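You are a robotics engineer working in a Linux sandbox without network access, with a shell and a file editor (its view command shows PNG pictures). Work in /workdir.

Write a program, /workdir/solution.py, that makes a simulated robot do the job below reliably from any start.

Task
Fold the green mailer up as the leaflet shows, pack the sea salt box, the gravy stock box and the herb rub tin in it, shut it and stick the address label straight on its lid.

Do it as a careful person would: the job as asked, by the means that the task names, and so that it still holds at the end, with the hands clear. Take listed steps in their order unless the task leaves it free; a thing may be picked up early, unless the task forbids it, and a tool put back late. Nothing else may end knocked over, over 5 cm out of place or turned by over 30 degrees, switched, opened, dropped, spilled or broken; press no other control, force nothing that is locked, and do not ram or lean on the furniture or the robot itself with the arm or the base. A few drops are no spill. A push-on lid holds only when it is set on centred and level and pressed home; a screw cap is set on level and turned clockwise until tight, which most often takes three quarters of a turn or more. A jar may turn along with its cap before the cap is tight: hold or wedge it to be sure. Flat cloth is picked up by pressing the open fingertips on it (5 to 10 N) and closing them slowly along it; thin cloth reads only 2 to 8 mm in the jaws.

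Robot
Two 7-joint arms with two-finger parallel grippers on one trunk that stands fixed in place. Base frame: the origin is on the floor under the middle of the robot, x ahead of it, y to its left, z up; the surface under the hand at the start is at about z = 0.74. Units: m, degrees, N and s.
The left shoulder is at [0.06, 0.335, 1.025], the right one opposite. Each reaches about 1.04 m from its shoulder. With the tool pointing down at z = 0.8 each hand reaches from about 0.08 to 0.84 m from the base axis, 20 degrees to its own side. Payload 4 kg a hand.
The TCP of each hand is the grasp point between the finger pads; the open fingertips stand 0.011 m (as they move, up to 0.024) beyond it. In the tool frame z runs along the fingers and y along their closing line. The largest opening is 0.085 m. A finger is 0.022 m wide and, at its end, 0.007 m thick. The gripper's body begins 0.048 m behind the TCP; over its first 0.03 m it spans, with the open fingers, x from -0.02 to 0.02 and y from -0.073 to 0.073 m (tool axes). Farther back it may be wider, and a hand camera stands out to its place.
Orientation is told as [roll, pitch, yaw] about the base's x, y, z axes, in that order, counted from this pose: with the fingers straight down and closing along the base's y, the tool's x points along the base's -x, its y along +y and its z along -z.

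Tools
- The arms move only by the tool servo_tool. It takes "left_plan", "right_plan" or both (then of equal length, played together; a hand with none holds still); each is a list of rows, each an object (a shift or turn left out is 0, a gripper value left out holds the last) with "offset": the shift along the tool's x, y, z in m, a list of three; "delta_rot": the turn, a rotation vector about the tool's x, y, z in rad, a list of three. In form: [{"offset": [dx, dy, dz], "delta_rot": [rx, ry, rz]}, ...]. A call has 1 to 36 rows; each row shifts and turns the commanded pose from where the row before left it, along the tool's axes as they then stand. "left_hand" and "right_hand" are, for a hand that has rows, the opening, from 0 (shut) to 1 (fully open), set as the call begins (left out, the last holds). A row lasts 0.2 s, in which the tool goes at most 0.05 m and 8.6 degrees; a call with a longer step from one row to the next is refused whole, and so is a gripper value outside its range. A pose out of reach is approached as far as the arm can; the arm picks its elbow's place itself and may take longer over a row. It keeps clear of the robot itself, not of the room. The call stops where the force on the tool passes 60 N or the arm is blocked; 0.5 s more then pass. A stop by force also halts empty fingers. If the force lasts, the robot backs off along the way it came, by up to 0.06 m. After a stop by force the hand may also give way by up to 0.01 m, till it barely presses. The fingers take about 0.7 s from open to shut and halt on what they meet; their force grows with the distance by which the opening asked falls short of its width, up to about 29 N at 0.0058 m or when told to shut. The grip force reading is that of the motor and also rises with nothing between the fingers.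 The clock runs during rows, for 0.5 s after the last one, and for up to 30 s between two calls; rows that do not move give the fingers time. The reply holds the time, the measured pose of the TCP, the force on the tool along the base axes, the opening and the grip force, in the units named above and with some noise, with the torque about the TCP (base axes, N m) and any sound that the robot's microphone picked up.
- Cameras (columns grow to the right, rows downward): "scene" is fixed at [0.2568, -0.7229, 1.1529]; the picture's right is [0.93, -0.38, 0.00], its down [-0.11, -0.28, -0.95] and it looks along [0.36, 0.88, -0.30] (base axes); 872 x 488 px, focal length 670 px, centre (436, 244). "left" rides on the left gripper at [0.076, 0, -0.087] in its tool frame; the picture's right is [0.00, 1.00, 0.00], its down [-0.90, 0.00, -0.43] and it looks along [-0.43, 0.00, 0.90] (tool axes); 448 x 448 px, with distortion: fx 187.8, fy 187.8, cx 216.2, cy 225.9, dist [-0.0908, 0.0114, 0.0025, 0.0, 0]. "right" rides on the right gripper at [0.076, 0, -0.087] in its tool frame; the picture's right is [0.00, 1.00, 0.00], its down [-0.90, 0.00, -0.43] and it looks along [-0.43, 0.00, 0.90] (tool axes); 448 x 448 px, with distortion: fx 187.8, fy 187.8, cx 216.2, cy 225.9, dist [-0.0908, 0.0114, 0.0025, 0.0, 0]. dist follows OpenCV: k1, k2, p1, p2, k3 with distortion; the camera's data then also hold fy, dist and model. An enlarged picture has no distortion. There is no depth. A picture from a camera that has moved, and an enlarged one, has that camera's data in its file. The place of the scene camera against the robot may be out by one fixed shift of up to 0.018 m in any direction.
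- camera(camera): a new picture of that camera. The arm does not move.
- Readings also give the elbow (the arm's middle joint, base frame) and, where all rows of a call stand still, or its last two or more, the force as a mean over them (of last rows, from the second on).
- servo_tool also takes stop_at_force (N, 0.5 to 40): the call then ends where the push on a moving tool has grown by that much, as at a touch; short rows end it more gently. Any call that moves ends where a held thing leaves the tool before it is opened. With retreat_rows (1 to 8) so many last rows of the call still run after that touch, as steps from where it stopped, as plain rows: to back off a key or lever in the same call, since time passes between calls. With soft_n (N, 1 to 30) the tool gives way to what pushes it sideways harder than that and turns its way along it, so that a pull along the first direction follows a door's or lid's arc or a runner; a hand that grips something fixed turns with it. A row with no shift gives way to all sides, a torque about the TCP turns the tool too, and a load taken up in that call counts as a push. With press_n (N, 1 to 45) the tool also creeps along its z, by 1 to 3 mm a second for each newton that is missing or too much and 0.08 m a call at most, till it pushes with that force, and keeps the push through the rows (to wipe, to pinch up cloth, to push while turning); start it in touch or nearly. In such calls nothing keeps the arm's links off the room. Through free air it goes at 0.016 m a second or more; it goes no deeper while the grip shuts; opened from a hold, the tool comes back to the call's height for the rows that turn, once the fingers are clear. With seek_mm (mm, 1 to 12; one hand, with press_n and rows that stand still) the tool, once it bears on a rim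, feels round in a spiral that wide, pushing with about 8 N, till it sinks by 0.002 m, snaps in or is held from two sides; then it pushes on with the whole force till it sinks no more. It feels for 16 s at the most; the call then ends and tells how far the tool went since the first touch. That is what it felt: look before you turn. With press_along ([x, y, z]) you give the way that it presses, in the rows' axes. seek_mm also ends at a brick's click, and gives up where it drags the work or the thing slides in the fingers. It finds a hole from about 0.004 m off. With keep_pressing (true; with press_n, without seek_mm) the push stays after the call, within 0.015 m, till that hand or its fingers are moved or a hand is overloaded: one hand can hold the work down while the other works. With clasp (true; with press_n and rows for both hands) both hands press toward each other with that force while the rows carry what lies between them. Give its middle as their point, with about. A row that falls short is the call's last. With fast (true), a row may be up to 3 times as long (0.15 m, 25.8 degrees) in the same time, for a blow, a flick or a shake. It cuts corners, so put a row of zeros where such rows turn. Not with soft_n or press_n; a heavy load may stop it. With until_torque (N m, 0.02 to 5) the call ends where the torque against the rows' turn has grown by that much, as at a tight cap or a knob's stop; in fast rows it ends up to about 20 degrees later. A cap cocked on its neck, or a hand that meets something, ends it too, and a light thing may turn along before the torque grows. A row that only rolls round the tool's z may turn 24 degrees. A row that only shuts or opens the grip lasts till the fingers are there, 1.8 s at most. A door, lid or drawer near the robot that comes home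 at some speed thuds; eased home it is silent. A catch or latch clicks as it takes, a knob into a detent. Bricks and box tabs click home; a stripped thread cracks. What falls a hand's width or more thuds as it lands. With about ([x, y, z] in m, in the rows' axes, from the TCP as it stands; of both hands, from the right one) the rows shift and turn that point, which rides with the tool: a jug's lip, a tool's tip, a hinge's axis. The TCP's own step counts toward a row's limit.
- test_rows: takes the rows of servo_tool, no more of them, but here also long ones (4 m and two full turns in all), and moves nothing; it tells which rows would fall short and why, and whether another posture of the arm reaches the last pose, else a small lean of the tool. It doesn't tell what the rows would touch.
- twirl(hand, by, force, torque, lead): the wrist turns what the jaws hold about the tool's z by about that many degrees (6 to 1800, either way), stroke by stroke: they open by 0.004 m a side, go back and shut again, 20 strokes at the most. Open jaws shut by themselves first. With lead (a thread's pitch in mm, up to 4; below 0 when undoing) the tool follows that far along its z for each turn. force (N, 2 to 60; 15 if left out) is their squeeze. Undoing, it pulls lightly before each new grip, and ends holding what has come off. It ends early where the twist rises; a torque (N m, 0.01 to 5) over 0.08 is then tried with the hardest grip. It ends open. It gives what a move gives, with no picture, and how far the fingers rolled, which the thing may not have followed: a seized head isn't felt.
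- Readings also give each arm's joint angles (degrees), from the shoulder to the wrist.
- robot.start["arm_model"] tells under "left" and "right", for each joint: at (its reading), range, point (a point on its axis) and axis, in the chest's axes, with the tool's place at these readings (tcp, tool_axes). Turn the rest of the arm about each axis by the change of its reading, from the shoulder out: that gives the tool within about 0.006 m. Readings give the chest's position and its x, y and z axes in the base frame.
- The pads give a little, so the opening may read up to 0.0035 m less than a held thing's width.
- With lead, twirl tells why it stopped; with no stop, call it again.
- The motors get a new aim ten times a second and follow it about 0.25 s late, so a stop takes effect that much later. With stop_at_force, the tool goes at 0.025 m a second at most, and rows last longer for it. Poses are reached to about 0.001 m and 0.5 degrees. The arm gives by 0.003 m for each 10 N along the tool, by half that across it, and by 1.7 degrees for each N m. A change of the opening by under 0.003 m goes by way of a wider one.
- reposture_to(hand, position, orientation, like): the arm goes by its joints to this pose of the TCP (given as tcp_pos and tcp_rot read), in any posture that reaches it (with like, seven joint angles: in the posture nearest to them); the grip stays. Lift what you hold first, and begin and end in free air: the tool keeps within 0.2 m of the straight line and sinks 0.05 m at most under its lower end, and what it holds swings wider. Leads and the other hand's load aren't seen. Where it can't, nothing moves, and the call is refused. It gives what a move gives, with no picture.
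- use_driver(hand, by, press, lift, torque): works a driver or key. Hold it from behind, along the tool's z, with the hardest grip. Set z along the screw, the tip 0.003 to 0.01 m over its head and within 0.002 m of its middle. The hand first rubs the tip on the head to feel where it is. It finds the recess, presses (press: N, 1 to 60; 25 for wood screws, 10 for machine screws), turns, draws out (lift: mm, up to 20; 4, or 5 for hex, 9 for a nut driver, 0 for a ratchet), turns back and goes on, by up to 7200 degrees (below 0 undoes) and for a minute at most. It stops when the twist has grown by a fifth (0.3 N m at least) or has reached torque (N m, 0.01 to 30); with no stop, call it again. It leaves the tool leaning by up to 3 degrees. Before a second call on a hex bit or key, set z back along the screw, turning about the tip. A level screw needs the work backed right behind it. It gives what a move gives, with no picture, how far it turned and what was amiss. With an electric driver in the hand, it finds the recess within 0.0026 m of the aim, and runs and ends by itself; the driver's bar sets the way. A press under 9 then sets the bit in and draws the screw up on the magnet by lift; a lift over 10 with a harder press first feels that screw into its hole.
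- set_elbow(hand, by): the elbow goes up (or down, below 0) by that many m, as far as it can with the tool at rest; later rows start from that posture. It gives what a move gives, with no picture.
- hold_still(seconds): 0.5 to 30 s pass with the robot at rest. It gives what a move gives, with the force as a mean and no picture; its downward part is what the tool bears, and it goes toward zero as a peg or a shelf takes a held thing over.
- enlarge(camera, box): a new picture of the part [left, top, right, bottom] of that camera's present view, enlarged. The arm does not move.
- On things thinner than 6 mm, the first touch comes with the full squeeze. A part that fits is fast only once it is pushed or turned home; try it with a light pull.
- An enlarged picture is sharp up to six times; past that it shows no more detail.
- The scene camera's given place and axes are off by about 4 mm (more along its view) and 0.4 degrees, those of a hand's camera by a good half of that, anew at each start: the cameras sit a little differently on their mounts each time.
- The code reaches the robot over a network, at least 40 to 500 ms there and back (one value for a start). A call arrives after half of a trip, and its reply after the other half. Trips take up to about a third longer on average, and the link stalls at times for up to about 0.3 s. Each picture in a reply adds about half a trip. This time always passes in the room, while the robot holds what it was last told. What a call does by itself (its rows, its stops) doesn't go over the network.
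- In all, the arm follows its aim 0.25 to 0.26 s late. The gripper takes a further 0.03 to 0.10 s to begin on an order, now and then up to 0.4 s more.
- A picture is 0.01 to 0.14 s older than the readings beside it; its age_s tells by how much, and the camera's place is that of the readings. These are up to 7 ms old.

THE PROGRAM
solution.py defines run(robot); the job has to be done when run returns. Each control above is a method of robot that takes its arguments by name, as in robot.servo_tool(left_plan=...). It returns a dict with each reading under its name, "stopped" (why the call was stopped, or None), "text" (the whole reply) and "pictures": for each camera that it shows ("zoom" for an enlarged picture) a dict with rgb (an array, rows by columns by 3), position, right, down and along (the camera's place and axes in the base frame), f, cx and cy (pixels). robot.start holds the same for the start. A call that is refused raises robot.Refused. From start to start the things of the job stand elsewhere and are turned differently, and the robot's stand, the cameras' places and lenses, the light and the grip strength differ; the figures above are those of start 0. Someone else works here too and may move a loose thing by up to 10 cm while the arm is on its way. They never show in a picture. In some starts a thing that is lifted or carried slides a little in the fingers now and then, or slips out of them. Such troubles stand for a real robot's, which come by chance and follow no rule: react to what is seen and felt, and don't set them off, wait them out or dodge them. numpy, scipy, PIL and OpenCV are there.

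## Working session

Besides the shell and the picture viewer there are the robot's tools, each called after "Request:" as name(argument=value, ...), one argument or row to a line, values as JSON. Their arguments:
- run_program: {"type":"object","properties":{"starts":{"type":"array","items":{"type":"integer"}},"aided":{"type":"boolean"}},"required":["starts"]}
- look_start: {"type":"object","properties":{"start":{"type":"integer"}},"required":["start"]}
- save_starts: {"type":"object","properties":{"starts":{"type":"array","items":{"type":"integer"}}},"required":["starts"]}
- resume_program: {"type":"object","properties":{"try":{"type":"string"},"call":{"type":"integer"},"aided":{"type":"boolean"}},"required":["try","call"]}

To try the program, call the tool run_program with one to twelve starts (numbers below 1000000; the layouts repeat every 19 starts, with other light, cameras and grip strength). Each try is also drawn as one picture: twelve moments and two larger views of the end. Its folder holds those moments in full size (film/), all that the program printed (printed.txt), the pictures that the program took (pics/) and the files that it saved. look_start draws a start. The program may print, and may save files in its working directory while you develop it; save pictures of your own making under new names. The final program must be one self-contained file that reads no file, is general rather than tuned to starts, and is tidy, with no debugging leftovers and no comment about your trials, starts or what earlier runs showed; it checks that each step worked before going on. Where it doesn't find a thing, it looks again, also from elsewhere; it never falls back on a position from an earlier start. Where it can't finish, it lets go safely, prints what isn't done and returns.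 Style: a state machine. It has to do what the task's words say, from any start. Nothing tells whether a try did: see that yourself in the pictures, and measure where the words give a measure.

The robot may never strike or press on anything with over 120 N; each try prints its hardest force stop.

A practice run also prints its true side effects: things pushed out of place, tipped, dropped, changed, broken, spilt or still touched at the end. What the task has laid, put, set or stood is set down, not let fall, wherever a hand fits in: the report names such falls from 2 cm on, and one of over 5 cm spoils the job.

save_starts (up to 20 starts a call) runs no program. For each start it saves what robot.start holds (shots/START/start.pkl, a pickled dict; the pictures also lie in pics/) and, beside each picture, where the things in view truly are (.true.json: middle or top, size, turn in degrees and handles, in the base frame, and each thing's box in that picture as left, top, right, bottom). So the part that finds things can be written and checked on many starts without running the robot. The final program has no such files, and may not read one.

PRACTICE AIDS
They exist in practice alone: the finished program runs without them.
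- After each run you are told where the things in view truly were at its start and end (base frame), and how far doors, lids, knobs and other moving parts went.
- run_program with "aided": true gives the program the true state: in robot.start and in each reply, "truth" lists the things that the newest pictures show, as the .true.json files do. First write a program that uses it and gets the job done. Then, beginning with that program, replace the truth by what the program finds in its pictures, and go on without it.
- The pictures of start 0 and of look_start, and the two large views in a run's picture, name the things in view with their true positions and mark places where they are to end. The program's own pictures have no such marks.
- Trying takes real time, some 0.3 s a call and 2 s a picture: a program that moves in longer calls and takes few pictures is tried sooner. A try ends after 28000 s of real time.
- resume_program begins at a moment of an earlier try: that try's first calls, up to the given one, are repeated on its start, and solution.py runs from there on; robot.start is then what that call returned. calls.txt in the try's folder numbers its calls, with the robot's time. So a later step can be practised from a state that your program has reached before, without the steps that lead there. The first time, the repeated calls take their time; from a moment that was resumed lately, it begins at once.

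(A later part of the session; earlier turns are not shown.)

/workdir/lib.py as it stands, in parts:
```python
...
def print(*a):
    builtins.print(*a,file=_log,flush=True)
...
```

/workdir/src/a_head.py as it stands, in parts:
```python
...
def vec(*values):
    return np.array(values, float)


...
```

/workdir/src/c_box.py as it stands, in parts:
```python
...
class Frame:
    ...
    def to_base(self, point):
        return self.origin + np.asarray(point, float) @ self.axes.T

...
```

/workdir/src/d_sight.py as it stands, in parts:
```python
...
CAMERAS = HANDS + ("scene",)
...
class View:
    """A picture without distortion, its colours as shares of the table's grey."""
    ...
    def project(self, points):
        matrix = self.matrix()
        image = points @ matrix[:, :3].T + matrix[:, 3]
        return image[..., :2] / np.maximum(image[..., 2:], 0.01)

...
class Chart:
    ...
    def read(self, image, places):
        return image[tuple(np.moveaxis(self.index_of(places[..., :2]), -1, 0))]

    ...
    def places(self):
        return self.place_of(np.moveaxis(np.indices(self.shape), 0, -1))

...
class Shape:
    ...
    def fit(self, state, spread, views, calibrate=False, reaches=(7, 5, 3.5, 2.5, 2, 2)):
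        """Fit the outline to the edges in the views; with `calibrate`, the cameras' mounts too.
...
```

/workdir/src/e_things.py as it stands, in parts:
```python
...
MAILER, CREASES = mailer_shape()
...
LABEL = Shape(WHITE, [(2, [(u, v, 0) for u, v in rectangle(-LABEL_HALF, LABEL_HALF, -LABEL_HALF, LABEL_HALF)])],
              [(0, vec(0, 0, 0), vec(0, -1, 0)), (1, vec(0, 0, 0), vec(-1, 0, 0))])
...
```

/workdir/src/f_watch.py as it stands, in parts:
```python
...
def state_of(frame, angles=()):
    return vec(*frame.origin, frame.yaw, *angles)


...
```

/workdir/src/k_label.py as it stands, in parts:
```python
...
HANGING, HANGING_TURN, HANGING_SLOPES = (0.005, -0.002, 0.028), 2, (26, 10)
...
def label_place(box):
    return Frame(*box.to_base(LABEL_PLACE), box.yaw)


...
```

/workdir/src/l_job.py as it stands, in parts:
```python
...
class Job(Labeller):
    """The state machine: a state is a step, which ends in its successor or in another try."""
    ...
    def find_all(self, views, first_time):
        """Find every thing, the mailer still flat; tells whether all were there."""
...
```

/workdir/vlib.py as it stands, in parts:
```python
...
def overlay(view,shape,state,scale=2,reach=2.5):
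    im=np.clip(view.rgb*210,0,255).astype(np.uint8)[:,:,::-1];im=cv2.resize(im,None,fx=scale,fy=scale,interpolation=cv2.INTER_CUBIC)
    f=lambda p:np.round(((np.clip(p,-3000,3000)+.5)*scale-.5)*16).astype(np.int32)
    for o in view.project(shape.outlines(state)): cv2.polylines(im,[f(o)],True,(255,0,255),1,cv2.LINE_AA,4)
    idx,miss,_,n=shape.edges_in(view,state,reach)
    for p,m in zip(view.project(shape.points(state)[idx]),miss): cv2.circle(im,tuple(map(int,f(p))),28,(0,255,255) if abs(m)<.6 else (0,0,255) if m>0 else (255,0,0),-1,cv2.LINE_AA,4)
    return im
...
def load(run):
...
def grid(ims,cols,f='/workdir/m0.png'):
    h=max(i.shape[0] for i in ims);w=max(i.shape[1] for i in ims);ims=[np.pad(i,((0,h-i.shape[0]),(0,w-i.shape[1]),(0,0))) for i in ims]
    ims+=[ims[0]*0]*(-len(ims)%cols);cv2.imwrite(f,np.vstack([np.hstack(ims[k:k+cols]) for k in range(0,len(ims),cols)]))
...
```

```bash
cd /workdir && cat src/e_things.py src/e_v_table.py; cat vlib.py
```

```text
# ---------------------------------------------------------------------------- the things

def mailer_shape():
    """The blank's panels, each with its parent, a point of its crease and the way it lies from there."""
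    side_top = HALF_LENGTH + WALL
    inner, rim = side_top + WALL_TOP, HALF_WIDTH + WALL
    end, tuck = inner + INNER_WALL, rim + LID
    ear = [(EAR_HINGE, 0.0625), (0.1502, 0.064), (0.1502, 0.1145), (0.124, 0.1285), (EAR_HINGE, 0.13)]
    wing = [(WING_HINGE, 0.134), (0.11, 0.141), (0.131, 0.158), (0.1513, 0.184), (0.1513, 0.218), (WING_HINGE, 0.241)]
    flap = [(0.0827, tuck), (0.0827, 0.294), (0.077, 0.308), (0.063, 0.314)]
    panels = {"front": ("floor", (0, -HALF_WIDTH), (0, -1), rectangle(-EAR_HINGE, EAR_HINGE, -rim, -HALF_WIDTH)),
              "back": ("floor", (0, HALF_WIDTH), (0, 1), rectangle(-EAR_HINGE, EAR_HINGE, HALF_WIDTH, rim)),
              "lid": ("back", (0, rim), (0, 1), rectangle(-WING_HINGE, WING_HINGE, rim, tuck)),
              "tuck": ("lid", (0, tuck), (0, 1), flap + [(-u, v) for u, v in flap[::-1]])}
    for hand, side in SIDE.items():
        inner_wall = [(inner, -0.0563), (end, -0.0533), (end, 0.0533), (inner, 0.0563)]
        for name, parent, crease, outline in (
                ("front ear", "front", EAR_HINGE, [(u, -v) for u, v in ear]),
                ("back ear", "back", EAR_HINGE, ear),
                ("wing", "lid", WING_HINGE, wing),
                ("wall", "floor", HALF_LENGTH, rectangle(HALF_LENGTH, side_top, -0.0604, 0.0604)),
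                ("top", hand + " wall", side_top, rectangle(side_top, inner, -0.0563, 0.0563)),
                ("inner", hand + " top", inner, inner_wall)):
            panels[f"{hand} {name}"] = parent, (side * crease, 0), (side, 0), [(side * u, v) for u, v in outline]
    names = ["floor", *panels]
    outlines = [rectangle(-HALF_LENGTH, HALF_LENGTH, -HALF_WIDTH, HALF_WIDTH)] + [panel[3] for panel in panels.values()]
    faces = [(part, [(u, v, HINGE_W) for u, v in outline]) for part, outline in enumerate(outlines)]
    hinges = [(names.index(parent), vec(*point, HINGE_W), np.cross(vec(*way, 0), vec(0, 0, 1))) for parent, point, way, _ in panels.values()]
    return Shape(GREEN, faces, hinges, CARD), list(panels)


MAILER, CREASES = mailer_shape()




def block(colour, length, width, height):
    return prism(colour, rectangle(-length / 2, length / 2, -width / 2, width / 2), height)


def tin(colour, width, height):
    return prism(colour, [(cos(a) * width / 2, sin(a) * width / 2) for a in range(0, 360, 20)], height)


# `place` is where it is set down in the mailer, `push_to` the u to which it is then slid, `hold_at`
# how far in front of its middle the fingers take it and `lean` how far the wrist leans forward.
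Good = namedtuple("Good", "name shape length width height place push_to hold_at lean")
GOODS = (Good("sea salt box", block(BLUE, 0.070, 0.046, 0.018), 0.070, 0.046, 0.018, (-0.016, 0.004), -0.052, 0.0, 0),
         Good("herb rub tin", tin(YELLOW, 0.052, 0.018), 0.052, 0.052, 0.018, (0.018, 0.022), 0.051, 0.0, 11),
         Good("gravy stock box", block(RED, 0.075, 0.040, 0.017), 0.075, 0.040, 0.017, (0.002, 0.004), None, 0.015, 0))

LABEL_HALF = 0.046
# The label's state ends with how far its right side and its front are raised.
LABEL = Shape(WHITE, [(2, [(u, v, 0) for u, v in rectangle(-LABEL_HALF, LABEL_HALF, -LABEL_HALF, LABEL_HALF)])],
              [(0, vec(0, 0, 0), vec(0, -1, 0)), (1, vec(0, 0, 0), vec(-1, 0, 0))])
FEEDER_HEIGHT = 0.0755
FEEDER_TOP = np.array([(u, v, 0) for u, v in rectangle(-0.06, 0.06, -0.022, 0.096)])


# ---------------------------------------------------------------------------- the table

class Table:
    """The table top: its near edge, and the places on it that are not bare."""

    def __init__(self, views, z, blank):
        self.chart = chart = Chart(0.004)
        seen = np.array([chart.lay(view, ~view.own_hand & (view.brightness > 0), z) > 0.99 for view in views])
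        plain = np.array([chart.lay(view, view.plain(), z) > 0.5 for view in views])
        greys = np.array([chart.lay(view, np.clip(view.rgb[..., 0], 0.5, 1), z) for view in views])
        from_blank = chart.distance_to(chart.paint(blank))
        hidden = ~(np.roll(seen, -2, 1) & np.roll(seen, 2, 1)) | (from_blank < 0.02)
        rises = np.ma.array(np.roll(greys, -2, 1) - np.roll(greys, 2, 1), mask=hidden)
        self.edge = self.find_edge(np.ma.median(rises, 0).filled(0))
        bare = (plain & seen).sum(0) >= np.maximum(1, 0.4 * seen.sum(0))
        taken = ~bare & (from_blank > 0.01) & (self.inward(chart.places()) > 0.02)
        self.taken = cv2.morphologyEx(taken.astype(np.uint8), cv2.MORPH_OPEN, np.ones((2, 2))) > 0

    def find_edge(self, rises):
        """The straight line at which the brightness rises most, going away from the robot."""
        y = np.arange(-0.5, 0.55, 0.01)
        lines = np.array([(slope, x) for slope in np.arange(-0.15, 0.151, 0.005) for x in np.arange(0.15, 0.55, 0.002)])
        x = lines[:, :1] * y + lines[:, 1:]
        along = self.chart.read(rises, np.stack([x, 0 * x + y], -1))
        return lines[np.clip(along, -0.15, 0.15).sum(1).argmax()]

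    def inward(self, places):
        """How far places are from the near edge."""
        return places[..., 0] - np.polyval(self.edge, places[..., 1])

    def forget(self, place, radius):
        """Strike out a thing that is kept track of by itself, and any specks."""
        taken = self.taken & (self.chart.distance_from(place) > radius)
        _, blobs, stats, _ = cv2.connectedComponentsWithStats(taken.astype(np.uint8))
        self.taken = taken & (stats[blobs, cv2.CC_STAT_AREA] > 60)

    def room(self, polygons):
        """For each cell, the distance to the nearest fixed thing or polygon; negative within one."""
        taken = self.taken | (self.chart.paint(polygons) > 0)
        return self.chart.distance_to(taken) - self.chart.distance_to(~taken)


def cheapest_path(cost, first, last):
    """The cheapest way through a grid of costs, never going back along its first axis."""
    nodes = np.arange(cost.size).reshape(cost.shape)
    tails, heads, weights = [], [], []
    for step in product((0, 1), (-1, 0, 1), (-1, 0, 1)):
        if any(step):
            inner = np.s_[:len(cost) - step[0], 1:-1, 1:-1]
            tails.append(nodes[inner].ravel())
            heads.append(np.roll(nodes, np.negative(step), (0, 1, 2))[inner].ravel())
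            weights.append(np.linalg.norm(step) * cost.ravel()[heads[-1]])
    graph = csr_matrix((np.concatenate(weights), (np.concatenate(tails), np.concatenate(heads))), (cost.size,) * 2)
    before = dijkstra(graph, indices=nodes[first], return_predecessors=True)[1]
    path = [nodes[last]]
    while before[path[-1]] >= 0:
        path.append(before[path[-1]])
    return np.column_stack(np.unravel_index(path[::-1], cost.shape))
import sys,glob,json,pickle,time
exec(''.join(open(f).read() for f in sorted(glob.glob('/workdir/src/*.py'))))
np.set_printoptions(precision=4,suppress=True,linewidth=200)
def overlay(view,shape,state,scale=2,reach=2.5):
    im=np.clip(view.rgb*210,0,255).astype(np.uint8)[:,:,::-1];im=cv2.resize(im,None,fx=scale,fy=scale,interpolation=cv2.INTER_CUBIC)
    f=lambda p:np.round(((np.clip(p,-3000,3000)+.5)*scale-.5)*16).astype(np.int32)
    for o in view.project(shape.outlines(state)): cv2.polylines(im,[f(o)],True,(255,0,255),1,cv2.LINE_AA,4)
    idx,miss,_,n=shape.edges_in(view,state,reach)
    for p,m in zip(view.project(shape.points(state)[idx]),miss): cv2.circle(im,tuple(map(int,f(p))),28,(0,255,255) if abs(m)<.6 else (0,0,255) if m>0 else (255,0,0),-1,cv2.LINE_AA,4)
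    return im
import os
def load(run):
    run='/workdir/runs/'+run;tr={}
    for l in open(run+'/truth.jsonl'):
        n,tag,t=json.loads(l);tr[n]=(tag,{x['name'].replace('green mailer ',''):x for x in t})
    out=[];calls=[int(l.split()[0]) for l in open(run+'/calls.txt') if l.split()[-1] in('camera','enlarge')]
    fs=sorted(glob.glob(run+'/pics/*.png'),key=lambda f:int(os.path.basename(f).split('_')[0]))
    calls=([0]*3+calls)[-len(fs):]
    for f,n in zip(fs,calls):
        c=os.path.basename(f)[:-4].split('_')[1]
        if not os.path.exists(f[:-4]+'.json'): continue
        p=json.load(open(f[:-4]+'.json'));p['rgb']=cv2.imread(f)[:,:,::-1];out.append((n,c,p,*tr.get(n,('',{}))))
    return out
def show(v): return np.clip(v.rgb*210,0,255).astype(np.uint8)[:,:,::-1]
def grid(ims,cols,f='/workdir/m0.png'):
    h=max(i.shape[0] for i in ims);w=max(i.shape[1] for i in ims);ims=[np.pad(i,((0,h-i.shape[0]),(0,w-i.shape[1]),(0,0))) for i in ims]
    ims+=[ims[0]*0]*(-len(ims)%cols);cv2.imwrite(f,np.vstack([np.hstack(ims[k:k+cols]) for k in range(0,len(ims),cols)]))
import types
_m=sys.modules['devpick']=types.ModuleType('devpick')
for _c in (Frame,Table,Chart): setattr(_m,_c.__name__,_c)
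SHORT={'back wall':'B','front wall':'F','lid':'L','tuck flap':'T','left back ear':'lbe','left front ear':'lfe','right back ear':'rbe','right front ear':'rfe','left outer wall':'lo','left wall top':'lt','left inner wall':'li','right outer wall':'ro','right wall top':'rt','right inner wall':'ri','left lid wing':'lw','right lid wing':'rw'}
TRUE={'back':'back wall','front':'front wall','tuck':'tuck flap','lid':'lid'}
for h in HANDS: TRUE.update({h+' wall':h+' outer wall',h+' top':h+' wall top',h+' inner':h+' inner wall',h+' wing':h+' lid wing',h+' front ear':h+' front ear',h+' back ear':h+' back ear'})
def cases(run):
    """-> [(dump, views, truth)] for each locate"""
    D=load(run);f=open(f'/workdir/runs/{run}/locates.pkl','rb');out=[]
    while 1:
        try: d=pickle.load(f)
        except EOFError: break
        pics=[];
        for x in [x for x in D if x[0]<=d['n'] and x[1]!='zoom'][::-1]:
            if x[0]!=d['n']-len(pics): break
            pics.append(x)
        T={}
        for x in pics[::-1]: T.update(x[4])
        out.append((d,pics[::-1][-3:],T))
    return out
def views_of(d,pics): return [View(c,p,d['mounts'][c]) for n,c,p,_,_ in pics]
def true_state(d,T):
    m=T['green mailer'];return vec(*m['centre'][:2],d['z'],m['yaw'],*[T[TRUE[c]]['now'] if TRUE[c] in T else d['folds'][c] for c in CREASES])
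```

```bash
cd /workdir && cat > tr.py <<'E'
import sys,json
SH={'back wall':'B','front wall':'F','lid':'L','tuck flap':'T','left front ear':'lfe','right front ear':'rfe','left wall top':'lt','left inner wall':'li','right wall top':'rt','right inner wall':'ri','left lid wing':'lw','right lid wing':'rw'}
last=None
for l in open(f'runs/{sys.argv[1]}/truth.jsonl'):
    n,tag,t=json.loads(l)
    if not int(sys.argv[2])<=n<=int(sys.argv[3]): continue
    T={x['name'].replace('green mailer ',''):x for x in t}
    s=' '.join(f"{v}{T[k]['now']:.0f}" for k,v in SH.items() if k in T and v in sys.argv[4:])
    if s and s!=last: print(n,tag[:12],s)
    last=s or last
E
python3 tr.py 065_start8 150 600 F | head -40; python3 - <<'E'
exec(open('/workdir/vlib.py').read())
D=load('065_start8')
ims=[]
for n,c,p,tag,T in D:
    if (c=='left' and n in(365,508)) or (c=='scene' and n>=509) or (c=='left' and 360<n<368):
        print(n,c,tag);ims.append(cv2.resize(p['rgb'][:,:,::-1],None,fx=1.3,fy=1.3))
grid(ims,3)
E
```

```text
154 fold the rig F74
158 fold the rig F79
172 fold the lef F90
190 raise the le F91
191 raise the le F90
484 lay the labe F84
365 left pack the gravy stock box
508 left press the label down
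510 scene press the label down
```

View /workdir/m0.png

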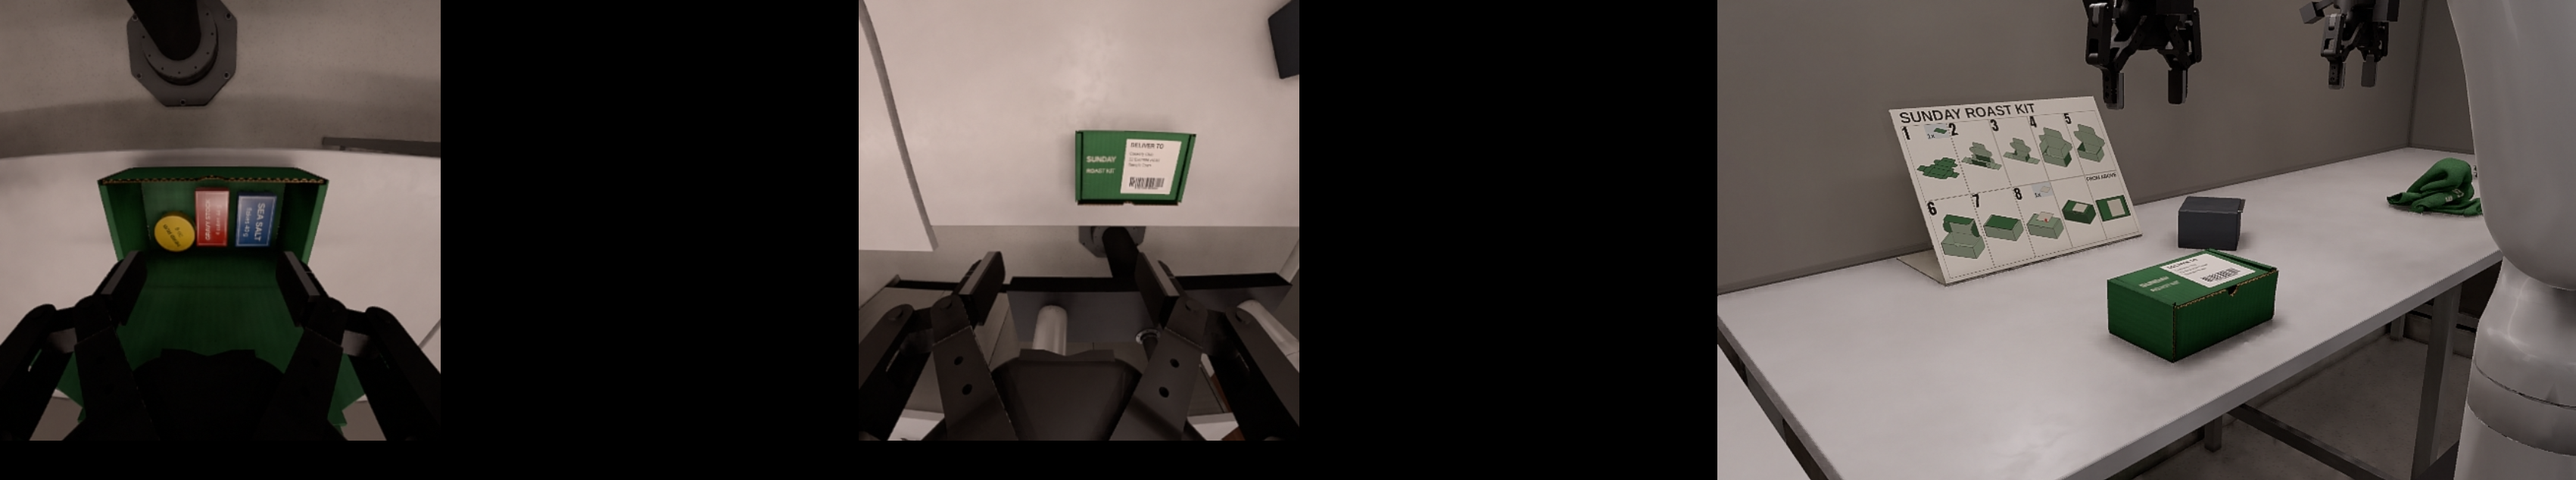

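```bash
cd /workdir && for d in runs/064_* runs/065_*; do awk '/== shut/{on=1} /== bring/{on=0} on' $d/log.txt | grep -E 'heard|lid 1[68]|opened|loc' | sed 's/^ *//; s/l\[[^o]*o[0-9]* //' | tr '\n' ';' | sed 's/#[0-9]* //g' | cut -c1-300 | sed "s|^|$d |"; done;  python3 tr.py 065_start8 400 600 B L T lw rw | head -20; echo; python3 tr.py 065_start4 300 600 B F L T lw rw | head -20; sed -n '/== lay the/,$p' runs/065_start8/log.txt | cut -c1-200
```

```text
runs/064_start1 lid 165 r[0,-26,86] F[2,-1,3] o50;opened r[1,-40,90] F[2,1,2] o75;lid 184 r[-1,-41,73] F[2,0,4] o76;loc s0.88 n1 e[0,-3],0.3 moved[-1,2] B90/91 L88/91 T88/88 lw90/89 rw90/93 ri98/89;
runs/064_start13 lid 165 r[0,-26,88] F[2,-3,3] o50;opened r[0,-39,92] F[1,1,4] o76;lid 184 r[-1,-42,73] F[1,0,5] o76;loc s0.82 n1 e[0,0],0.1 moved[-2,1] B89/91 L88/91 T88/88 lw90/? lt81/90 rw90/89 rt81/90 ri98/89;
runs/064_start18 lid 165 r[0,-25,88] F[1,-2,4] o49;opened r[0,-39,91] F[1,1,4] o76;lid 184 r[0,-42,73] F[0,0,6] o76;loc s0.72 n1 e[0,-2],0.4 moved[-2,1] B90/91 L88/91 T85/88 lw90/89 rw90/89;
runs/064_start5 lid 165 r[-1,-26,90] F[0,-3,4] o48;opened r[0,-39,93] F[1,0,4] o75;lid 184 r[-1,-43,74] F[2,1,3] o75;loc s0.75 n1 e[0,-2],-0.1 moved[1,-1] B90/91 L88/91 T88/88 lw90/89 rw90/89;
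runs/064_start9 lid 165 r[0,-26,88] F[0,-3,3] o48;opened r[1,-39,91] F[0,2,2] o76;lid 184 r[0,-42,73] F[2,1,5] o76;loc s0.79 n1 e[0,1],0.3 moved[2,0] B90/? L87/91 T89/88 lw90/90 rw90/90;
runs/065_start0 lid 165 r[0,-25,89] F[1,-3,4] o50;opened r[0,-39,92] F[0,-1,4] o76;lid 184 r[0,-42,73] F[1,0,4] o76;loc s0.73 n1 e[-1,0],0.4 moved[1,-1] B90/? L87/? T88/? lw90/? rw90/89;
runs/065_start10 lid 165 r[0,-26,89] F[1,-3,5] o48;opened r[1,-39,91] F[0,0,2] o75;lid 184 r[1,-42,74] F[0,0,4] o75;loc s0.78 n1 e[0,-1],-0.4 moved[1,-3] B90/91 L88/91 T88/88 lw90/89 rw90/89 rt81/87 ri98/93;
runs/065_start11 lid 165 r[-1,-25,88] F[2,-3,4] o50;opened r[0,-39,91] F[0,1,2] o76;lid 184 r[0,-41,73] F[1,1,4] o76;loc s0.78 n1 e[-1,2],-0.6 moved[1,-1] B90/? L87/91 T88/? lw90/89 rw90/89;
runs/065_start17 lid 165 r[0,-26,90] F[0,-1,2] o48;opened r[0,-39,94] F[1,1,3] o76;lid 184 r[0,-42,74] F[0,-1,2] o76;loc s0.78 n1 e[-1,0],0.5 moved[1,0] B89/91 L88/91 T86/88 lw90/90 rw90/89 rt81/88 ri98/91;
runs/065_start18 lid 165 r[2,-24,88] F[0,-4,5] o48;opened r[1,-38,91] F[1,0,3] o76;lid 184 r[1,-40,73] F[-1,0,5] o76;loc s0.74 n1 e[0,-3],0.3 moved[0,-3] B90/91 L94/91 T85/88 lw90/89 rw90/89 rt81/92! ri98/87!;
runs/065_start2 lid 165 r[0,-26,89] F[0,-1,4] o47;opened r[0,-39,91] F[0,1,3] o76;lid 184 r[0,-42,73] F[-1,0,4] o76;loc s0.81 n1 e[1,0],-0.6 moved[1,-3] B90/91 L88/91 T88/88 lw90/89 rw90/89 rt81/87 ri98/92;
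runs/065_start4 lid 165 r[0,-26,88] F[2,-3,5] o50;opened r[0,-40,91] F[1,0,2] o76;lid 184 r[0,-42,73] F[1,0,5] o76;loc s0.79 n1 e[-1,1],0.1 moved[0,0] B90/91 L90/91 T90/88 lw90/89 lt81/87 rw90/89 rt81/88 ri98/91;
runs/065_start8 lid 165 r[1,-26,90] F[2,-3,5] o48;opened r[1,-40,93] F[1,0,2] o76;lid 184 r[1,-43,73] F[0,-2,3] o76;loc s0.74 n1 e[1,-1],0.3 moved[-1,-1] B89/? L89/92 T88/? lw90/92 rw90/89 rt81/90 ri98/89;
runs/065_start9 lid 165 r[1,-27,89] F[0,-1,4] o50;opened r[1,-40,93] F[1,-1,2] o76;lid 184 r[1,-44,73] F[1,0,4] o76;loc s0.82 n1 e[0,2],0.2 moved[1,-2] B91/? L87/91 T89/88 lw90/89 rw90/89;
400 fold the lid L-2 T59 lw92 rw87
406 shut the lid T67 lw92 rw88
407 shut the lid L30 T63 lw92 rw87
408 shut the lid L26 T61 lw92 rw87
409 shut the lid L25 T60 lw92 rw87
410 shut the lid B89 L25 T60 lw92 rw87
413 shut the lid L43 T68 lw92 rw88
414 shut the lid L46 T82 lw92 rw88
415 shut the lid L45 T96 lw92 rw88
416 shut the lid L43 T112 lw92 rw88
417 shut the lid L71 T113 lw92 rw89
418 shut the lid L71 T103 lw92 rw89
419 shut the lid L93 T87 lw92 rw89
420 shut the lid L92 T87 lw92 rw89
421 shut the lid L92 T87 lw92
423 shut the lid lw92 rw89
426 shut the lid L92 lw92 rw89
428 bring the ma B90 L92 T87 lw92 rw89
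432 bring the ma L92 lw92 rw89
444 bring the ma B90 L92 lw92 rw89

300 pack the gra lw1 rw-0
308 pack the gra B87 F90 L-4
310 pack the gra B87 F90
312 pack the gra B87 F90 L-4
313 pack the gra B87 F90 L-4 T1
314 pack the gra B87 F90 L-4 T1 lw1 rw-0
318 pack the gra lw1 rw-0
319 fold the lid B87 F90 L-4 T1 lw1 rw-0
325 fold the lid B87 F90 L-4 T1 rw-0
326 fold the lid B87 F90 L-4 T0 rw-0
327 fold the lid B87 F90 L-4 T0 lw1 rw-0
329 fold the lid B87 F90 L-2 T1 lw1 rw-0
330 fold the lid F90 L3 T115 lw-7 rw-0
331 fold the lid B87 F90 L2 T56 lw-1 rw-0
332 fold the lid B87 F90 L2 T58 lw-1 rw-0
334 fold the lid L2 T58 lw-1 rw-0
335 fold the lid B87 F90 L2 T58 lw-1 rw-0
337 fold the lid L2 T58 lw-1 rw-0
338 fold the lid B87 F90 L1 T58 lw-1 rw169
339 fold the lid L1 T58 lw-1 rw87
== lay the label on the lid #467 t765 real1590
  loc #472 s0.62 n1 e[1,0],-0.2 moved[0,-2] rt81/90 ri98/90
  hanging 475 [-4,2,2] [-1.1 25.7 11.2] s0.92 ('[-3,1,-1]', -1, 29)
  hanging 478 [0,1,2] [-0.  25.8 11.2] s0.89 ('[1,-1,-1]', 0, 29)
   laid #480 l[-98,3,198] F[1,0,0] o85 r[58,-34,84] F[0,0,0] o0
   let go #484 l[26,6,78] F[-2,-4,15] o0 r[81,-63,91] F[0,1,-1] o8
== press the label down #486 t792 real1647
   pressed #488 l[27,3,75] F[0,-1,6] o0
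   pressed #490 l[27,34,76] F[-1,-2,9] o0
   pressed #492 l[-3,35,76] F[1,-1,6] o0
   pressed #494 l[-4,3,75] F[0,-2,8] o0
   pressed #496 l[-3,-27,73] F[-1,0,3] o0
   pressed #498 l[27,-28,73] F[-1,-2,8] o0
   pressed #500 l[59,-28,73] F[-1,-2,5] o0
   pressed #502 l[59,2,74] F[-2,-1,6] o0
   pressed #504 l[58,34,76] F[-2,-4,8] o0
  loc #510 s0.64 n1 e[0,1],-0.1 moved[0,-1] F90/84 L86/93 rt81/90 ri98/90
  final label [2,0,2] -0.5 s0.85 ('[3,-1,0]', -1, 2, '[-2,2]')
```

```bash
cd /workdir && python3 - <<'E'
import json
for run,a in(('065_start8',380),('065_start9',360),('065_start4',335)):
  print(run);last=None
  for l in open(f'runs/{run}/truth.jsonl'):
    n,tag,t=json.loads(l)
    T={x['name'].replace('green mailer ',''):x for x in t}
    if n>a and 'front wall' in T:
        s=[round(T[k]['now']) if k in T else None for k in('front wall','back wall','lid','tuck flap')]
        if s!=last: print(n,tag[:10],[round(T[k]['now'],1) if k in T else None for k in('front wall','back wall','lid','tuck flap')],end='; ')
        last=s
  print()
print(T.keys());print({k:v for k,v in T['lid'].items()})
E
grep -h "heard" runs/065_start*/log.txt | sed 's/.*heard/heard/' | sort | uniq -c; tail -5 runs/065_start8/calls.txt; ls runs/065_start8; ls runs/065_start8/film
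```

```text
065_start8
382 fold the l [89.7, None, -1.4, 57.3]; 383 fold the l [89.7, None, -1.8, 58.6]; 386 fold the l [89.7, 89.1, -2.0, 58.9]; 403 shut the l [89.7, None, -2.1, 58.7]; 407 shut the l [89.7, None, 30.1, 63.4]; 408 shut the l [89.7, None, 25.9, 60.8]; 409 shut the l [89.7, None, 25.2, 59.7]; 410 shut the l [89.7, 88.6, 25.2, 59.7]; 413 shut the l [89.7, None, 43.1, 68.0]; 414 shut the l [89.7, None, 45.5, 81.8]; 415 shut the l [89.7, None, 45.2, 95.9]; 416 shut the l [89.7, None, 42.9, 112.2]; 417 shut the l [89.7, None, 71.4, 112.9]; 418 shut the l [89.7, None, 71.3, 102.7]; 419 shut the l [89.6, None, 92.6, 87.0]; 420 shut the l [89.6, None, 92.5, 87.0]; 428 bring the  [89.6, 89.8, 92.5, 87.0]; 450 bring the  [89.6, None, 92.5, None]; 455 peel the l [89.6, 89.8, 92.5, 87.1]; 469 lay the la [89.6, None, 92.5, 87.1]; 473 lay the la [89.6, 89.8, 92.5, 87.1]; 482 lay the la [89.6, 89.7, 92.6, 86.9]; 484 lay the la [84.3, 89.7, 92.7, 86.8]; 
065_start9
361 fold the l [89.8, None, 1.4, 58.1]; 364 fold the l [89.8, 87.0, 1.2, 58.3]; 381 shut the l [89.8, 87.7, -0.4, 59.1]; 385 shut the l [89.8, None, 27.1, 65.5]; 386 shut the l [89.8, None, 24.5, 62.8]; 387 shut the l [89.8, 90.0, 24.5, 62.8]; 391 shut the l [89.8, 90.0, 40.1, 71.0]; 392 shut the l [89.8, 90.8, 42.6, 85.9]; 393 shut the l [89.8, 91.0, 42.5, 98.5]; 394 shut the l [89.8, 91.0, 41.0, 111.4]; 395 shut the l [89.8, 91.0, 69.4, 112.5]; 396 shut the l [89.8, 91.0, 69.4, 104.5]; 397 shut the l [89.3, None, 91.3, 88.4]; 398 shut the l [89.3, 91.0, 91.2, 88.4]; 400 shut the l [89.3, None, 91.2, 88.4]; 401 shut the l [89.3, None, 91.2, None]; 403 shut the l [89.3, None, 91.2, 88.4]; 411 peel the l [89.3, 91.0, 91.2, 88.4]; 425 lay the la [89.3, None, 91.2, 88.4]; 429 lay the la [89.3, 91.0, 91.2, 88.4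]; 
065_start4
336 fold the l [89.9, 86.8, 1.7, 57.6]; 338 fold the l [89.9, 87.2, 1.0, 57.9]; 347 fold the l [89.9, 87.6, 0.2, 58.0]; 356 shut the l [89.9, None, 50.9, 68.2]; 357 shut the l [89.9, None, 28.1, 64.0]; 358 shut the l [89.9, None, 25.2, 58.8]; 359 shut the l [89.9, 90.2, 24.8, 58.8]; 363 shut the l [89.9, 90.2, 38.7, 75.2]; 364 shut the l [89.9, 90.5, 43.4, 89.8]; 365 shut the l [89.9, 91.0, 43.9, 95.7]; 366 shut the l [89.9, 91.0, 43.7, 97.4]; 367 shut the l [89.9, 91.0, 43.9, 99.6]; 368 shut the l [89.9, 91.0, 41.6, 111.8]; 369 shut the l [89.9, 91.0, 43.5, 110.9]; 371 shut the l [89.8, 91.0, 70.1, 112.5]; 372 shut the l [89.8, 91.0, 71.3, 103.7]; 373 shut the l [89.3, 91.0, 91.3, 88.4]; 377 shut the l [89.3, None, 91.2, 88.4]; 378 shut the l [89.3, 91.0, 91.2, 88.4]; 380 shut the l [89.3, None, 91.2, None]; 383 bring the  [89.3, 91.0, 91.2, None]; 403 lay the la [89.3, 91.0, 91.2, 88.4]; 438 press the  [89.2, 91.0, 91.3, None]; 
dict_keys(['green mailer', 'address label', 'right wall top', 'left wall top', 'right lid wing', 'right outer wall', 'right inner wall', 'left lid wing', 'left outer wall', 'left inner wall', 'lid', 'back wall', 'front wall', 'label feeder'])
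{'name': 'green mailer lid', 'centre': [0.445, 0.053, 0.812], 'moves': 'turns', 'axis': [0.05, -1.0, 0.0], 'pivot': [0.503, 0.055, 0.814], 'now': 91.3, 'shut_open': [90.0, 0.0]}
     20 heard: click, click
506 822.7 s servo_tool
507 825.4 s servo_tool
508 825.4 s camera
509 825.6 s camera
510 825.7 s camera
calls.txt
film
film.png
joints.txt
locates.pkl
log.txt
pics
printed.txt
solution.py
state_0.pkl
state_105.pkl
state_120.pkl
state_138.pkl
state_151.pkl
state_163.pkl
state_18.pkl
state_188.pkl
state_211.pkl
state_230.pkl
state_253.pkl
state_273.pkl
state_307.pkl
state_339.pkl
state_368.pkl
state_402.pkl
state_426.pkl
state_453.pkl
state_467.pkl
state_486.pkl
state_51.pkl
state_89.pkl
truth.jsonl
00_0s.png
01_76s.png
02_181s.png
03_289s.png
04_419s.png
05_508s.png
06_581s.png
07_700s.png
08_732s.png
09_753s.png
10_776s.png
11_826s.png
```

```bash
cd /workdir && cat src/d_sight.py
```

```text
# ---------------------------------------------------------------------------- seeing

CAMERAS = HANDS + ("scene",)
MOUNT_SPREAD = {"left": vec(*[0.003] * 3, *[0.005] * 3), "right": vec(*[0.003] * 3, *[0.005] * 3),
                "scene": vec(*[0.012] * 3, *[0.008] * 3)}

# `measure` is how strongly a pixel shows the colour; `least` is the share of its brightness that counts.
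Colour = namedtuple("Colour", "measure least")
GREEN = Colour(lambda r, g, b: g - np.maximum(r, b), 0.13)
BLUE = Colour(lambda r, g, b: np.minimum(b - r, 2.5 * (b - g)), 0.06)
RED = Colour(lambda r, g, b: r - g - 1.5 * np.maximum(g - b, 0), 0.055)
YELLOW = Colour(lambda r, g, b: np.minimum(r, g) - b - np.abs(r - g) / 2, 0.11)
WHITE = Colour(lambda r, g, b: cv2.morphologyEx(np.minimum(r, b), cv2.MORPH_CLOSE, np.ones((5, 5))) - 0.5, 0.0)


class View:
    """A picture without distortion, its colours as shares of the table's grey."""

    def __init__(self, camera, picture, mount):
        self.camera, self.mount = camera, mount
        self.given = vec(*picture["position"]), np.column_stack([picture[key] for key in ("right", "down", "along")])
        self.lens = np.array([[picture["f"], 0, picture["cx"]], [0, picture.get("fy", picture["f"]), picture["cy"]], [0, 0, 1]])
        rgb = np.ascontiguousarray(picture["rgb"]).astype(np.float32)
        light = rgb.reshape(-1, 3)[::7]
        light = light[np.ptp(light, axis=1) < 0.25 * light.max(1)]
        rgb /= np.median(light[light[:, 1] >= np.percentile(light[:, 1], 65)], 0)
        if "dist" in picture:
            bent, self.lens = self.lens, self.lens + [[0, 0, 30], [0, 0, 30], [0, 0, 0]]
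            size = rgb.shape[1] + 60, rgb.shape[0] + 60
            maps = cv2.initUndistortRectifyMap(bent, vec(*picture["dist"]), None, self.lens, size, cv2.CV_32FC1)
            rgb = cv2.remap(rgb, *maps, cv2.INTER_LINEAR)
        self.rgb = cv2.GaussianBlur(rgb, (0, 0), 0.6)
        self.brightness = self.rgb.max(2)
        self.chroma = self.brightness - self.rgb.min(2)
        self.dark = (self.brightness < 0.36) & (self.chroma < 0.05)
        self.own_hand = np.zeros_like(self.dark)
        if camera in HANDS:
            blobs = cv2.connectedComponents(self.dark.astype(np.uint8))[1]
            self.own_hand = self.dark & np.isin(blobs, blobs[-1])
        self.behind_arms = np.zeros(self.dark.shape, np.uint8)
        self.layers = {}

    def mask(self, balls, farthest):
        """Note what the balls hide that are nearer than the given point."""
        eye, axes = self.pose()
        for middle, radius in balls:
            depth = (middle - eye) @ axes[:, 2]
            if radius + 0.02 < depth and np.linalg.norm(middle - eye) < np.linalg.norm(farthest - eye) + 0.08:
                cv2.circle(self.behind_arms, self.project(middle).astype(int).tolist(), int(self.lens[0, 0] * radius / depth), 1, -1)

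    def pose(self):
        place, axes = self.given
        return place + axes @ self.mount[:3], axes @ Rotation.from_rotvec(self.mount[3:]).as_matrix()

    def matrix(self):
        place, axes = self.pose()
        return self.lens @ np.column_stack([axes.T, -axes.T @ place])

    def project(self, points):
        matrix = self.matrix()
        image = points @ matrix[:, :3].T + matrix[:, 3]
        return image[..., :2] / np.maximum(image[..., 2:], 0.01)

    def plain(self):
        """Which pixels look like bare table."""
        contrast = cv2.morphologyEx(self.rgb, cv2.MORPH_GRADIENT, np.ones((3, 3))).max(2)
        busy = (contrast > 0.08) | (self.chroma > 0.06) | (self.brightness < 0.55)
        return cv2.morphologyEx(busy.astype(np.uint8), cv2.MORPH_CLOSE, np.ones((9, 9))) == 0

    def layer(self, colour):
        """How strongly each pixel shows a colour, and a vote: 1 for it, -1 against, 0 where hidden."""
        if colour not in self.layers:
            measure = colour.measure(*cv2.split(self.rgb))
            shown = (measure > colour.least * (self.brightness + 0.08)).astype(np.uint8)
            shown = cv2.morphologyEx(shown, cv2.MORPH_CLOSE, np.ones((3, 3)))
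            hidden = self.own_hand if colour is WHITE else self.dark | (self.behind_arms > 0)
            self.layers[colour] = measure, np.where(shown, 1, np.where(hidden, 0, -1)).astype(np.float32)
        return self.layers[colour]


def sample(image, pixels):
    return cv2.remap(image, pixels.astype(np.float32), None, cv2.INTER_LINEAR)


class Chart:
    """A grid over the work area, for pictures laid out on a level plane: x down the rows, y across."""

    def __init__(self, cell, corner=(0.1, -0.8), size=(1.0, 1.7)):
        self.cell, self.corner = cell, vec(*corner)
        self.shape = tuple(np.round(vec(*size) / cell).astype(int))

    def place_of(self, index):
        return self.corner + self.cell * np.asarray(index)

    def index_of(self, place):
        return np.clip(np.round((place - self.corner) / self.cell).astype(int), 0, vec(*self.shape).astype(int) - 1)

    def read(self, image, places):
        return image[tuple(np.moveaxis(self.index_of(places[..., :2]), -1, 0))]

    def lay(self, view, image, z):
        plane = np.array([[0, self.cell, self.corner[0]], [self.cell, 0, self.corner[1]], [0, 0, z], [0, 0, 1]])
        warp = view.matrix() @ plane
        rows, columns = np.indices(self.shape)
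        ahead = warp[2, 0] * columns + warp[2, 1] * rows + warp[2, 2] > 0.01
        return ahead * cv2.warpPerspective(image.astype(np.float32), warp, self.shape[::-1], flags=cv2.INTER_LINEAR | cv2.WARP_INVERSE_MAP)

    def votes(self, views, colour, z):
        """The mean vote of the views that see each cell."""
        laid = np.array([self.lay(view, view.layer(colour)[1], z) for view in views])
        return laid.sum(0) / np.maximum(np.abs(laid).sum(0), 1)

    def paint(self, polygons):
        image = np.zeros(self.shape, np.uint8)
        for polygon in polygons:
            corners = (polygon[:, :2] - self.corner)[:, ::-1] / self.cell
            cv2.fillConvexPoly(image, np.round(corners * 16).astype(np.int32), 1, shift=4)
        return image

    def places(self):
        return self.place_of(np.moveaxis(np.indices(self.shape), 0, -1))

    def distance_from(self, place):
        return np.linalg.norm(self.places() - place[:2], axis=2)

    def distance_to(self, taken):
        return self.cell * cv2.distanceTransform((taken == 0).astype(np.uint8), cv2.DIST_L2, 5)


def rectangle(u0, u1, v0, v1):
    return [(u0, v0), (u1, v0), (u1, v1), (u0, v1)]


def covered(corners, normals, eye, rays, depth=np.inf):
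    """Which rays from the eye pass through a convex face, within that multiple of their length."""
    relative = corners - eye
    sides = np.tensordot(rays, np.cross(relative, np.roll(relative, -1, 1)), (1, 2))
    reach = (relative[:, 0] * normals).sum(1) / (rays @ normals.T + 1e-12)
    return (((sides >= 0).all(2) | (sides <= 0).all(2)) & (reach > 0) & (reach < depth)).any(1)


class Shape:
    """Convex faces on hinged parts. Its state is x, y, z, yaw and the angle of each hinge."""

    def __init__(self, colour, faces, hinges=(), thickness=0.0):
        self.colour, self.hinges, self.thickness = colour, hinges, thickness
        self.parts = np.array([part for part, _ in faces])
        most = max(len(outline) for _, outline in faces)
        self.corners = np.array([[*outline, *[outline[-1]] * (most - len(outline))] for _, outline in faces], float)
        areas = np.cross(self.corners, np.roll(self.corners, -1, 1)).sum(1)
        self.normals = areas / np.linalg.norm(areas, axis=1, keepdims=True)
        marks = []
        for face, outline in enumerate(self.corners):
            for first, second in zip(outline, np.roll(outline, -1, 0)):
                length = np.linalg.norm(second - first)
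                count = int(round(length / (0.007 if thickness else 0.004)))
                marks += [(face, first + (second - first) * (k + 0.5) / count, (second - first) / length) for k in range(count)]
        self.mark_faces, self.marks, self.tangents = map(np.array, zip(*marks))
        self.outwards = np.cross(self.tangents, self.normals[self.mark_faces])
        eye = vec(0, 0, 5)
        self.cut = (thickness > 0) & ~covered(self.corners, self.normals, eye, self.marks + 0.001 * self.outwards - eye)

    def placements(self, state):
        """The turn and the shift of each face."""
        turns, shifts = [turn_z(state[3])], [state[:3]]
        for (parent, point, axis), angle in zip(self.hinges, state[4:]):
            turns.append(turns[parent] @ turn(axis, angle))
            shifts.append(shifts[parent] + (turns[parent] - turns[-1]) @ point)
        return np.array(turns)[self.parts], np.array(shifts)[self.parts]

    def outlines(self, state):
        turns, shifts = self.placements(state)
        return self.corners @ turns.transpose(0, 2, 1) + shifts[:, None]

    def points(self, state):
        turns, shifts = self.placements(state)
        return np.einsum("nij,nj->ni", turns[self.mark_faces], self.marks) + shifts[self.mark_faces]

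    def matches(self, views, z, chart, yaws, where=1, rim=None):
        """The places (x, y, yaw) where the flat shape matches best on a level plane, the best first."""
        votes, cell = chart.votes(views, self.colour, z), chart.cell
        half = cell * np.ceil((np.linalg.norm(self.corners[..., :2], axis=2).max() + 0.06) / cell)
        stencil, scores = Chart(cell, (-half, -half), (2 * half + cell,) * 2), []
        for yaw in yaws:
            inside = stencil.paint(self.corners @ turn_z(yaw).T)
            around = stencil.distance_to(inside) < 0.014 if rim is None else stencil.paint([rim @ turn_z(yaw).T])
            around = around * (1 - inside)
            scores.append(cv2.filter2D(votes, -1, (inside / inside.sum() - around / around.sum()) / 2, borderType=cv2.BORDER_CONSTANT))
        best = np.max(scores, 0) * where
        for _ in range(4):
            index = np.unravel_index(best.argmax(), best.shape)
            if best[index] < 0.4:
                return
            yield vec(*chart.place_of(index), yaws[np.argmax([score[index] for score in scores])])
            best[chart.distance_from(chart.place_of(index)) < 0.04] = 0

    def overlap(self, state, views):
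        """The votes of the pixels that the shape covers, in a coarse drawing."""
        outlines, total = self.outlines(state), 0
        for view in views:
            votes = view.layer(self.colour)[1][::2, ::2]
            drawing = np.zeros(votes.shape, np.uint8)
            for corners in np.round(np.clip(view.project(outlines), -4000, 4000) * 8).astype(np.int32):
                cv2.fillConvexPoly(drawing, corners, 1, shift=4)
            total += votes[drawing > 0].sum()
        return total

    def scan(self, state, index, values, views):
        """The state with one value changed to the one that overlaps best; in doubt it stays."""
        trials = np.tile(state, (len(values) + 1, 1))
        trials[1:, index] = values
        return max(trials, key=lambda trial: self.overlap(trial, views) - 1.5 * abs(trial[index] - state[index]))

    def fit_roughly(self, state, spread, views):
        """Move each free value in shrinking steps for as long as the overlap grows."""
        expected, state = state, state.copy()
        free = np.flatnonzero(spread)

        def worth(trial):
            return self.overlap(trial, views) - 6 * (((trial - expected)[free] / spread[free]) ** 2).sum()

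        best = worth(state)
        for share in (1, 1, 0.5, 0.5, 0.25, 0.12):
            for index in free:
                for step in (share * spread[index], -share * spread[index]):
                    while True:
                        trial = state.copy()
                        trial[index] += step
                        gain = worth(trial) - best
                        if gain <= 0:
                            break
                        state, best = trial, best + gain
        return state

    def edges_in(self, view, state, reach):
        """Match the visible outline to the picture's edges.

        Returns the marks that were matched, how far off each is in pixels, how that changes as
        the mark moves, and how many marks should have been seen.
        """
        measure, votes = view.layer(self.colour)
        turns = self.placements(state)[0]
        outlines, normals = self.outlines(state), np.einsum("fij,fj->fi", turns, self.normals)
        tangents, outwards = (np.einsum("nij,nj->ni", turns[self.mark_faces], x) for x in (self.tangents, self.outwards))
        eye, axes = view.pose()
        points = self.points(state)
        distance = np.linalg.norm(points - eye, axis=1, keepdims=True)
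        rays = (points - eye) / distance
        facing = (rays * normals[self.mark_faces]).sum(1, keepdims=True)
        across = np.cross(tangents, rays)
        across *= np.sign((across * outwards).sum(1, keepdims=True)) / (np.linalg.norm(across, axis=1, keepdims=True) + 1e-9)
        cut_shows = self.cut & ((rays * outwards).sum(1) < -0.3)
        points = points - np.sign(facing) * normals[self.mark_faces] * self.thickness / 2
        beyond = points + across * (0.0005 + 1.5 * distance / view.lens[0, 0])
        pixels = view.project(points)
        seen = (np.abs(facing[:, 0]) > 0.08) & ((points - eye) @ axes[:, 2] > 0.05)
        seen &= ((pixels > 3) & (pixels < vec(*votes.shape[::-1]) - 4)).all(1)
        seen &= ~covered(outlines, normals, eye, points - eye, 0.996) & (cut_shows | ~covered(outlines, normals, eye, beyond - eye))
        index = np.flatnonzero(seen)
        if not len(index):
            return index, np.zeros(0), np.zeros((0, 3)), 0
        points, pixels = points[index], pixels[index]
        along = view.project(points + 1e-4 * tangents[index]) - pixels
        normal = along[:, ::-1] * (1, -1) / (np.linalg.norm(along, axis=1, keepdims=True) + 1e-12)
        normal *= np.sign((normal * (view.project(beyond[index]) - pixels)).sum(1, keepdims=True))
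        offsets = np.arange(-reach - 1.5, reach + 1.6, 0.5)
        profile = sample(measure, pixels[:, None] + normal[:, None] * offsets[:, None])
        drop, offsets = profile[:, :-4] - profile[:, 4:], offsets[2:-2]
        peak = 1 + (drop * np.exp(-0.5 * (offsets / reach) ** 2))[:, 1:-1].argmax(1)
        before, here, after = (drop[np.arange(len(peak)), peak + k] for k in (-1, 0, 1))
        miss = offsets[peak] + np.clip(0.25 * (after - before) / np.maximum(2 * here - before - after, 1e-6), -0.5, 0.5)
        sides = sample(votes, pixels[:, None] + normal[:, None] * (miss[:, None, None] + vec(-2, 3)[:, None]))
        open_to_view = (np.abs(sides) > 0.3).all(1)
        matched = open_to_view & (here > 0.025) & (sides[:, 0] > 0)
        slope = np.column_stack([((view.project(points + 1e-4 * axis) - pixels) * normal).sum(1) for axis in np.eye(3)]) / 1e-4
        return index[matched], miss[matched], slope[matched], open_to_view.sum()

    def fit(self, state, spread, views, calibrate=False, reaches=(7, 5, 3.5, 2.5, 2, 2)):
        """Fit the outline to the edges in the views; with `calibrate`, the cameras' mounts too.

        Returns the state, the doubt that is left in it, and the share of the outline that was found.
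        """
        expected, state = state, state.copy()
        free = np.flatnonzero(spread)
        mounts = {view.camera: view.mount for view in views} if calibrate else {}
        scales = np.concatenate([spread[free], *[MOUNT_SPREAD[camera] for camera in mounts]])
        for reach in reaches:
            points = self.points(state)
            moves = np.array([self.points(state + 0.01 * spread * (np.arange(len(state)) == k)) - points for k in free]) / 0.01
            stiffness, pull = np.eye(len(scales)), -np.concatenate([(state - expected)[free], *mounts.values()]) / scales
            found = wanted = 0
            for view in views:
                index, miss, slope, count = self.edges_in(view, state, reach)
                rows = np.zeros((len(index), len(scales)))
                rows[:, :len(free)] = np.einsum("knj,nj->nk", moves[:, index], slope)
                if calibrate:
                    eye, axes = view.pose()
                    column = len(free) + 6 * list(mounts).index(view.camera)
                    rows[:, column:column + 6] = -np.hstack([slope @ axes, np.cross(points[index] - eye, slope) @ axes]) * MOUNT_SPREAD[view.camera]
                weighted = rows.T / (1 + (miss / (0.35 * reach)) ** 2)
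                stiffness, pull = stiffness + weighted @ rows, pull + weighted @ miss
                found, wanted = found + (np.abs(miss) < 1.2).sum(), wanted + count
            step = np.linalg.solve(stiffness, pull) * scales
            state[free] += step[:len(free)]
            for mount, change in zip(mounts.values(), step[len(free):].reshape(-1, 6)):
                mount += change
        doubt = np.zeros(len(state))
        doubt[free] = (np.sqrt(np.diag(np.linalg.inv(stiffness))) * scales)[:len(free)]
        return state, doubt, found / max(wanted, 20)


def prism(colour, outline, height):
    """A thing with upright sides."""
    top = [(*corner, height) for corner in outline]
    sides = [[(*a, 0), (*b, 0), (*b, height), (*a, height)] for a, b in zip(outline, outline[1:] + outline[:1])]
    return Shape(colour, [(0, face) for face in [top] + sides])
```

```bash
cd /workdir && cat > /tmp/a1.py <<'E'
exec(open('/workdir/vlib.py').read())
D=load('065_start0')
class R: start=None
def mk():
    j=Job.__new__(Job);j.mounts={c:np.zeros(6) for c in CAMERAS};j.z=.74;j.box=j.table=j.label=None;j.folds=dict.fromkeys(CREASES,0.);j.failures=0;return j
j=mk()
P=[d for d in D if d[0]<=15 and not(d[0]==0 and d[1]=='scene')]
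print([(d[0],d[1]) for d in P])
for k in (7,9,11):
    V=[View(c,p,j.mounts[c]) for n,c,p,_,_ in P[:k]]
    ok=j.find_all(V,True);print(k,ok,j.box and j.box.origin,{n:p and p.origin for n,p in j.places.items()},j.label and j.label.origin)
st=pickle.load(open('/workdir/runs/065_start0/state_389.pkl','rb'));L=st['label']
ims=[]
for n,c,p,tag,T in D:
    if n in(396,397,431,432,7,8,9):
        v=View(c,p,st['mounts'][c])
        s=state_of(L,(0,0))
        if n>430: s=vec(*label_place(st['box']).to_base(HANGING),st['box'].yaw,26,10)
        im=overlay(v,LABEL,s,3);q=(v.project(s[:3])*3).astype(int);x,y=np.clip(q-200,0,None);ims.append(im[y:y+400,x:x+400]);print(n,c,LABEL.fit(s,vec(.003,.003,.001,2,0,0),[v])[2])
grid(ims,4)
E
python3 /tmp/a1.py
```

```text
[(0, 'left'), (0, 'right'), (4, 'left'), (5, 'right'), (6, 'scene'), (8, 'left'), (9, 'right'), (11, 'left'), (12, 'right'), (14, 'left'), (15, 'right')]
7 False [0.474  0.1185 0.74  ] {'sea salt box': array([0.4826, 0.5746, 0.74  ]), 'herb rub tin': array([0.5237, 0.4157, 0.74  ]), 'gravy stock box': array([0.6137, 0.4588, 0.74  ])} None
9 False [0.4739 0.1185 0.74  ] {'sea salt box': array([0.4826, 0.5745, 0.74  ]), 'herb rub tin': array([0.5237, 0.4156, 0.74  ]), 'gravy stock box': array([0.6139, 0.4587, 0.74  ])} None
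11 False [0.4738 0.1185 0.74  ] {'sea salt box': array([0.4824, 0.5751, 0.74  ]), 'herb rub tin': array([0.5236, 0.4155, 0.74  ]), 'gravy stock box': array([0.6139, 0.4586, 0.74  ])} None
8 left 0.0
9 right 0.9891304347826086
396 left 1.0
397 scene 0.0
431 left 0.9010989010989011
432 scene 0.0
```

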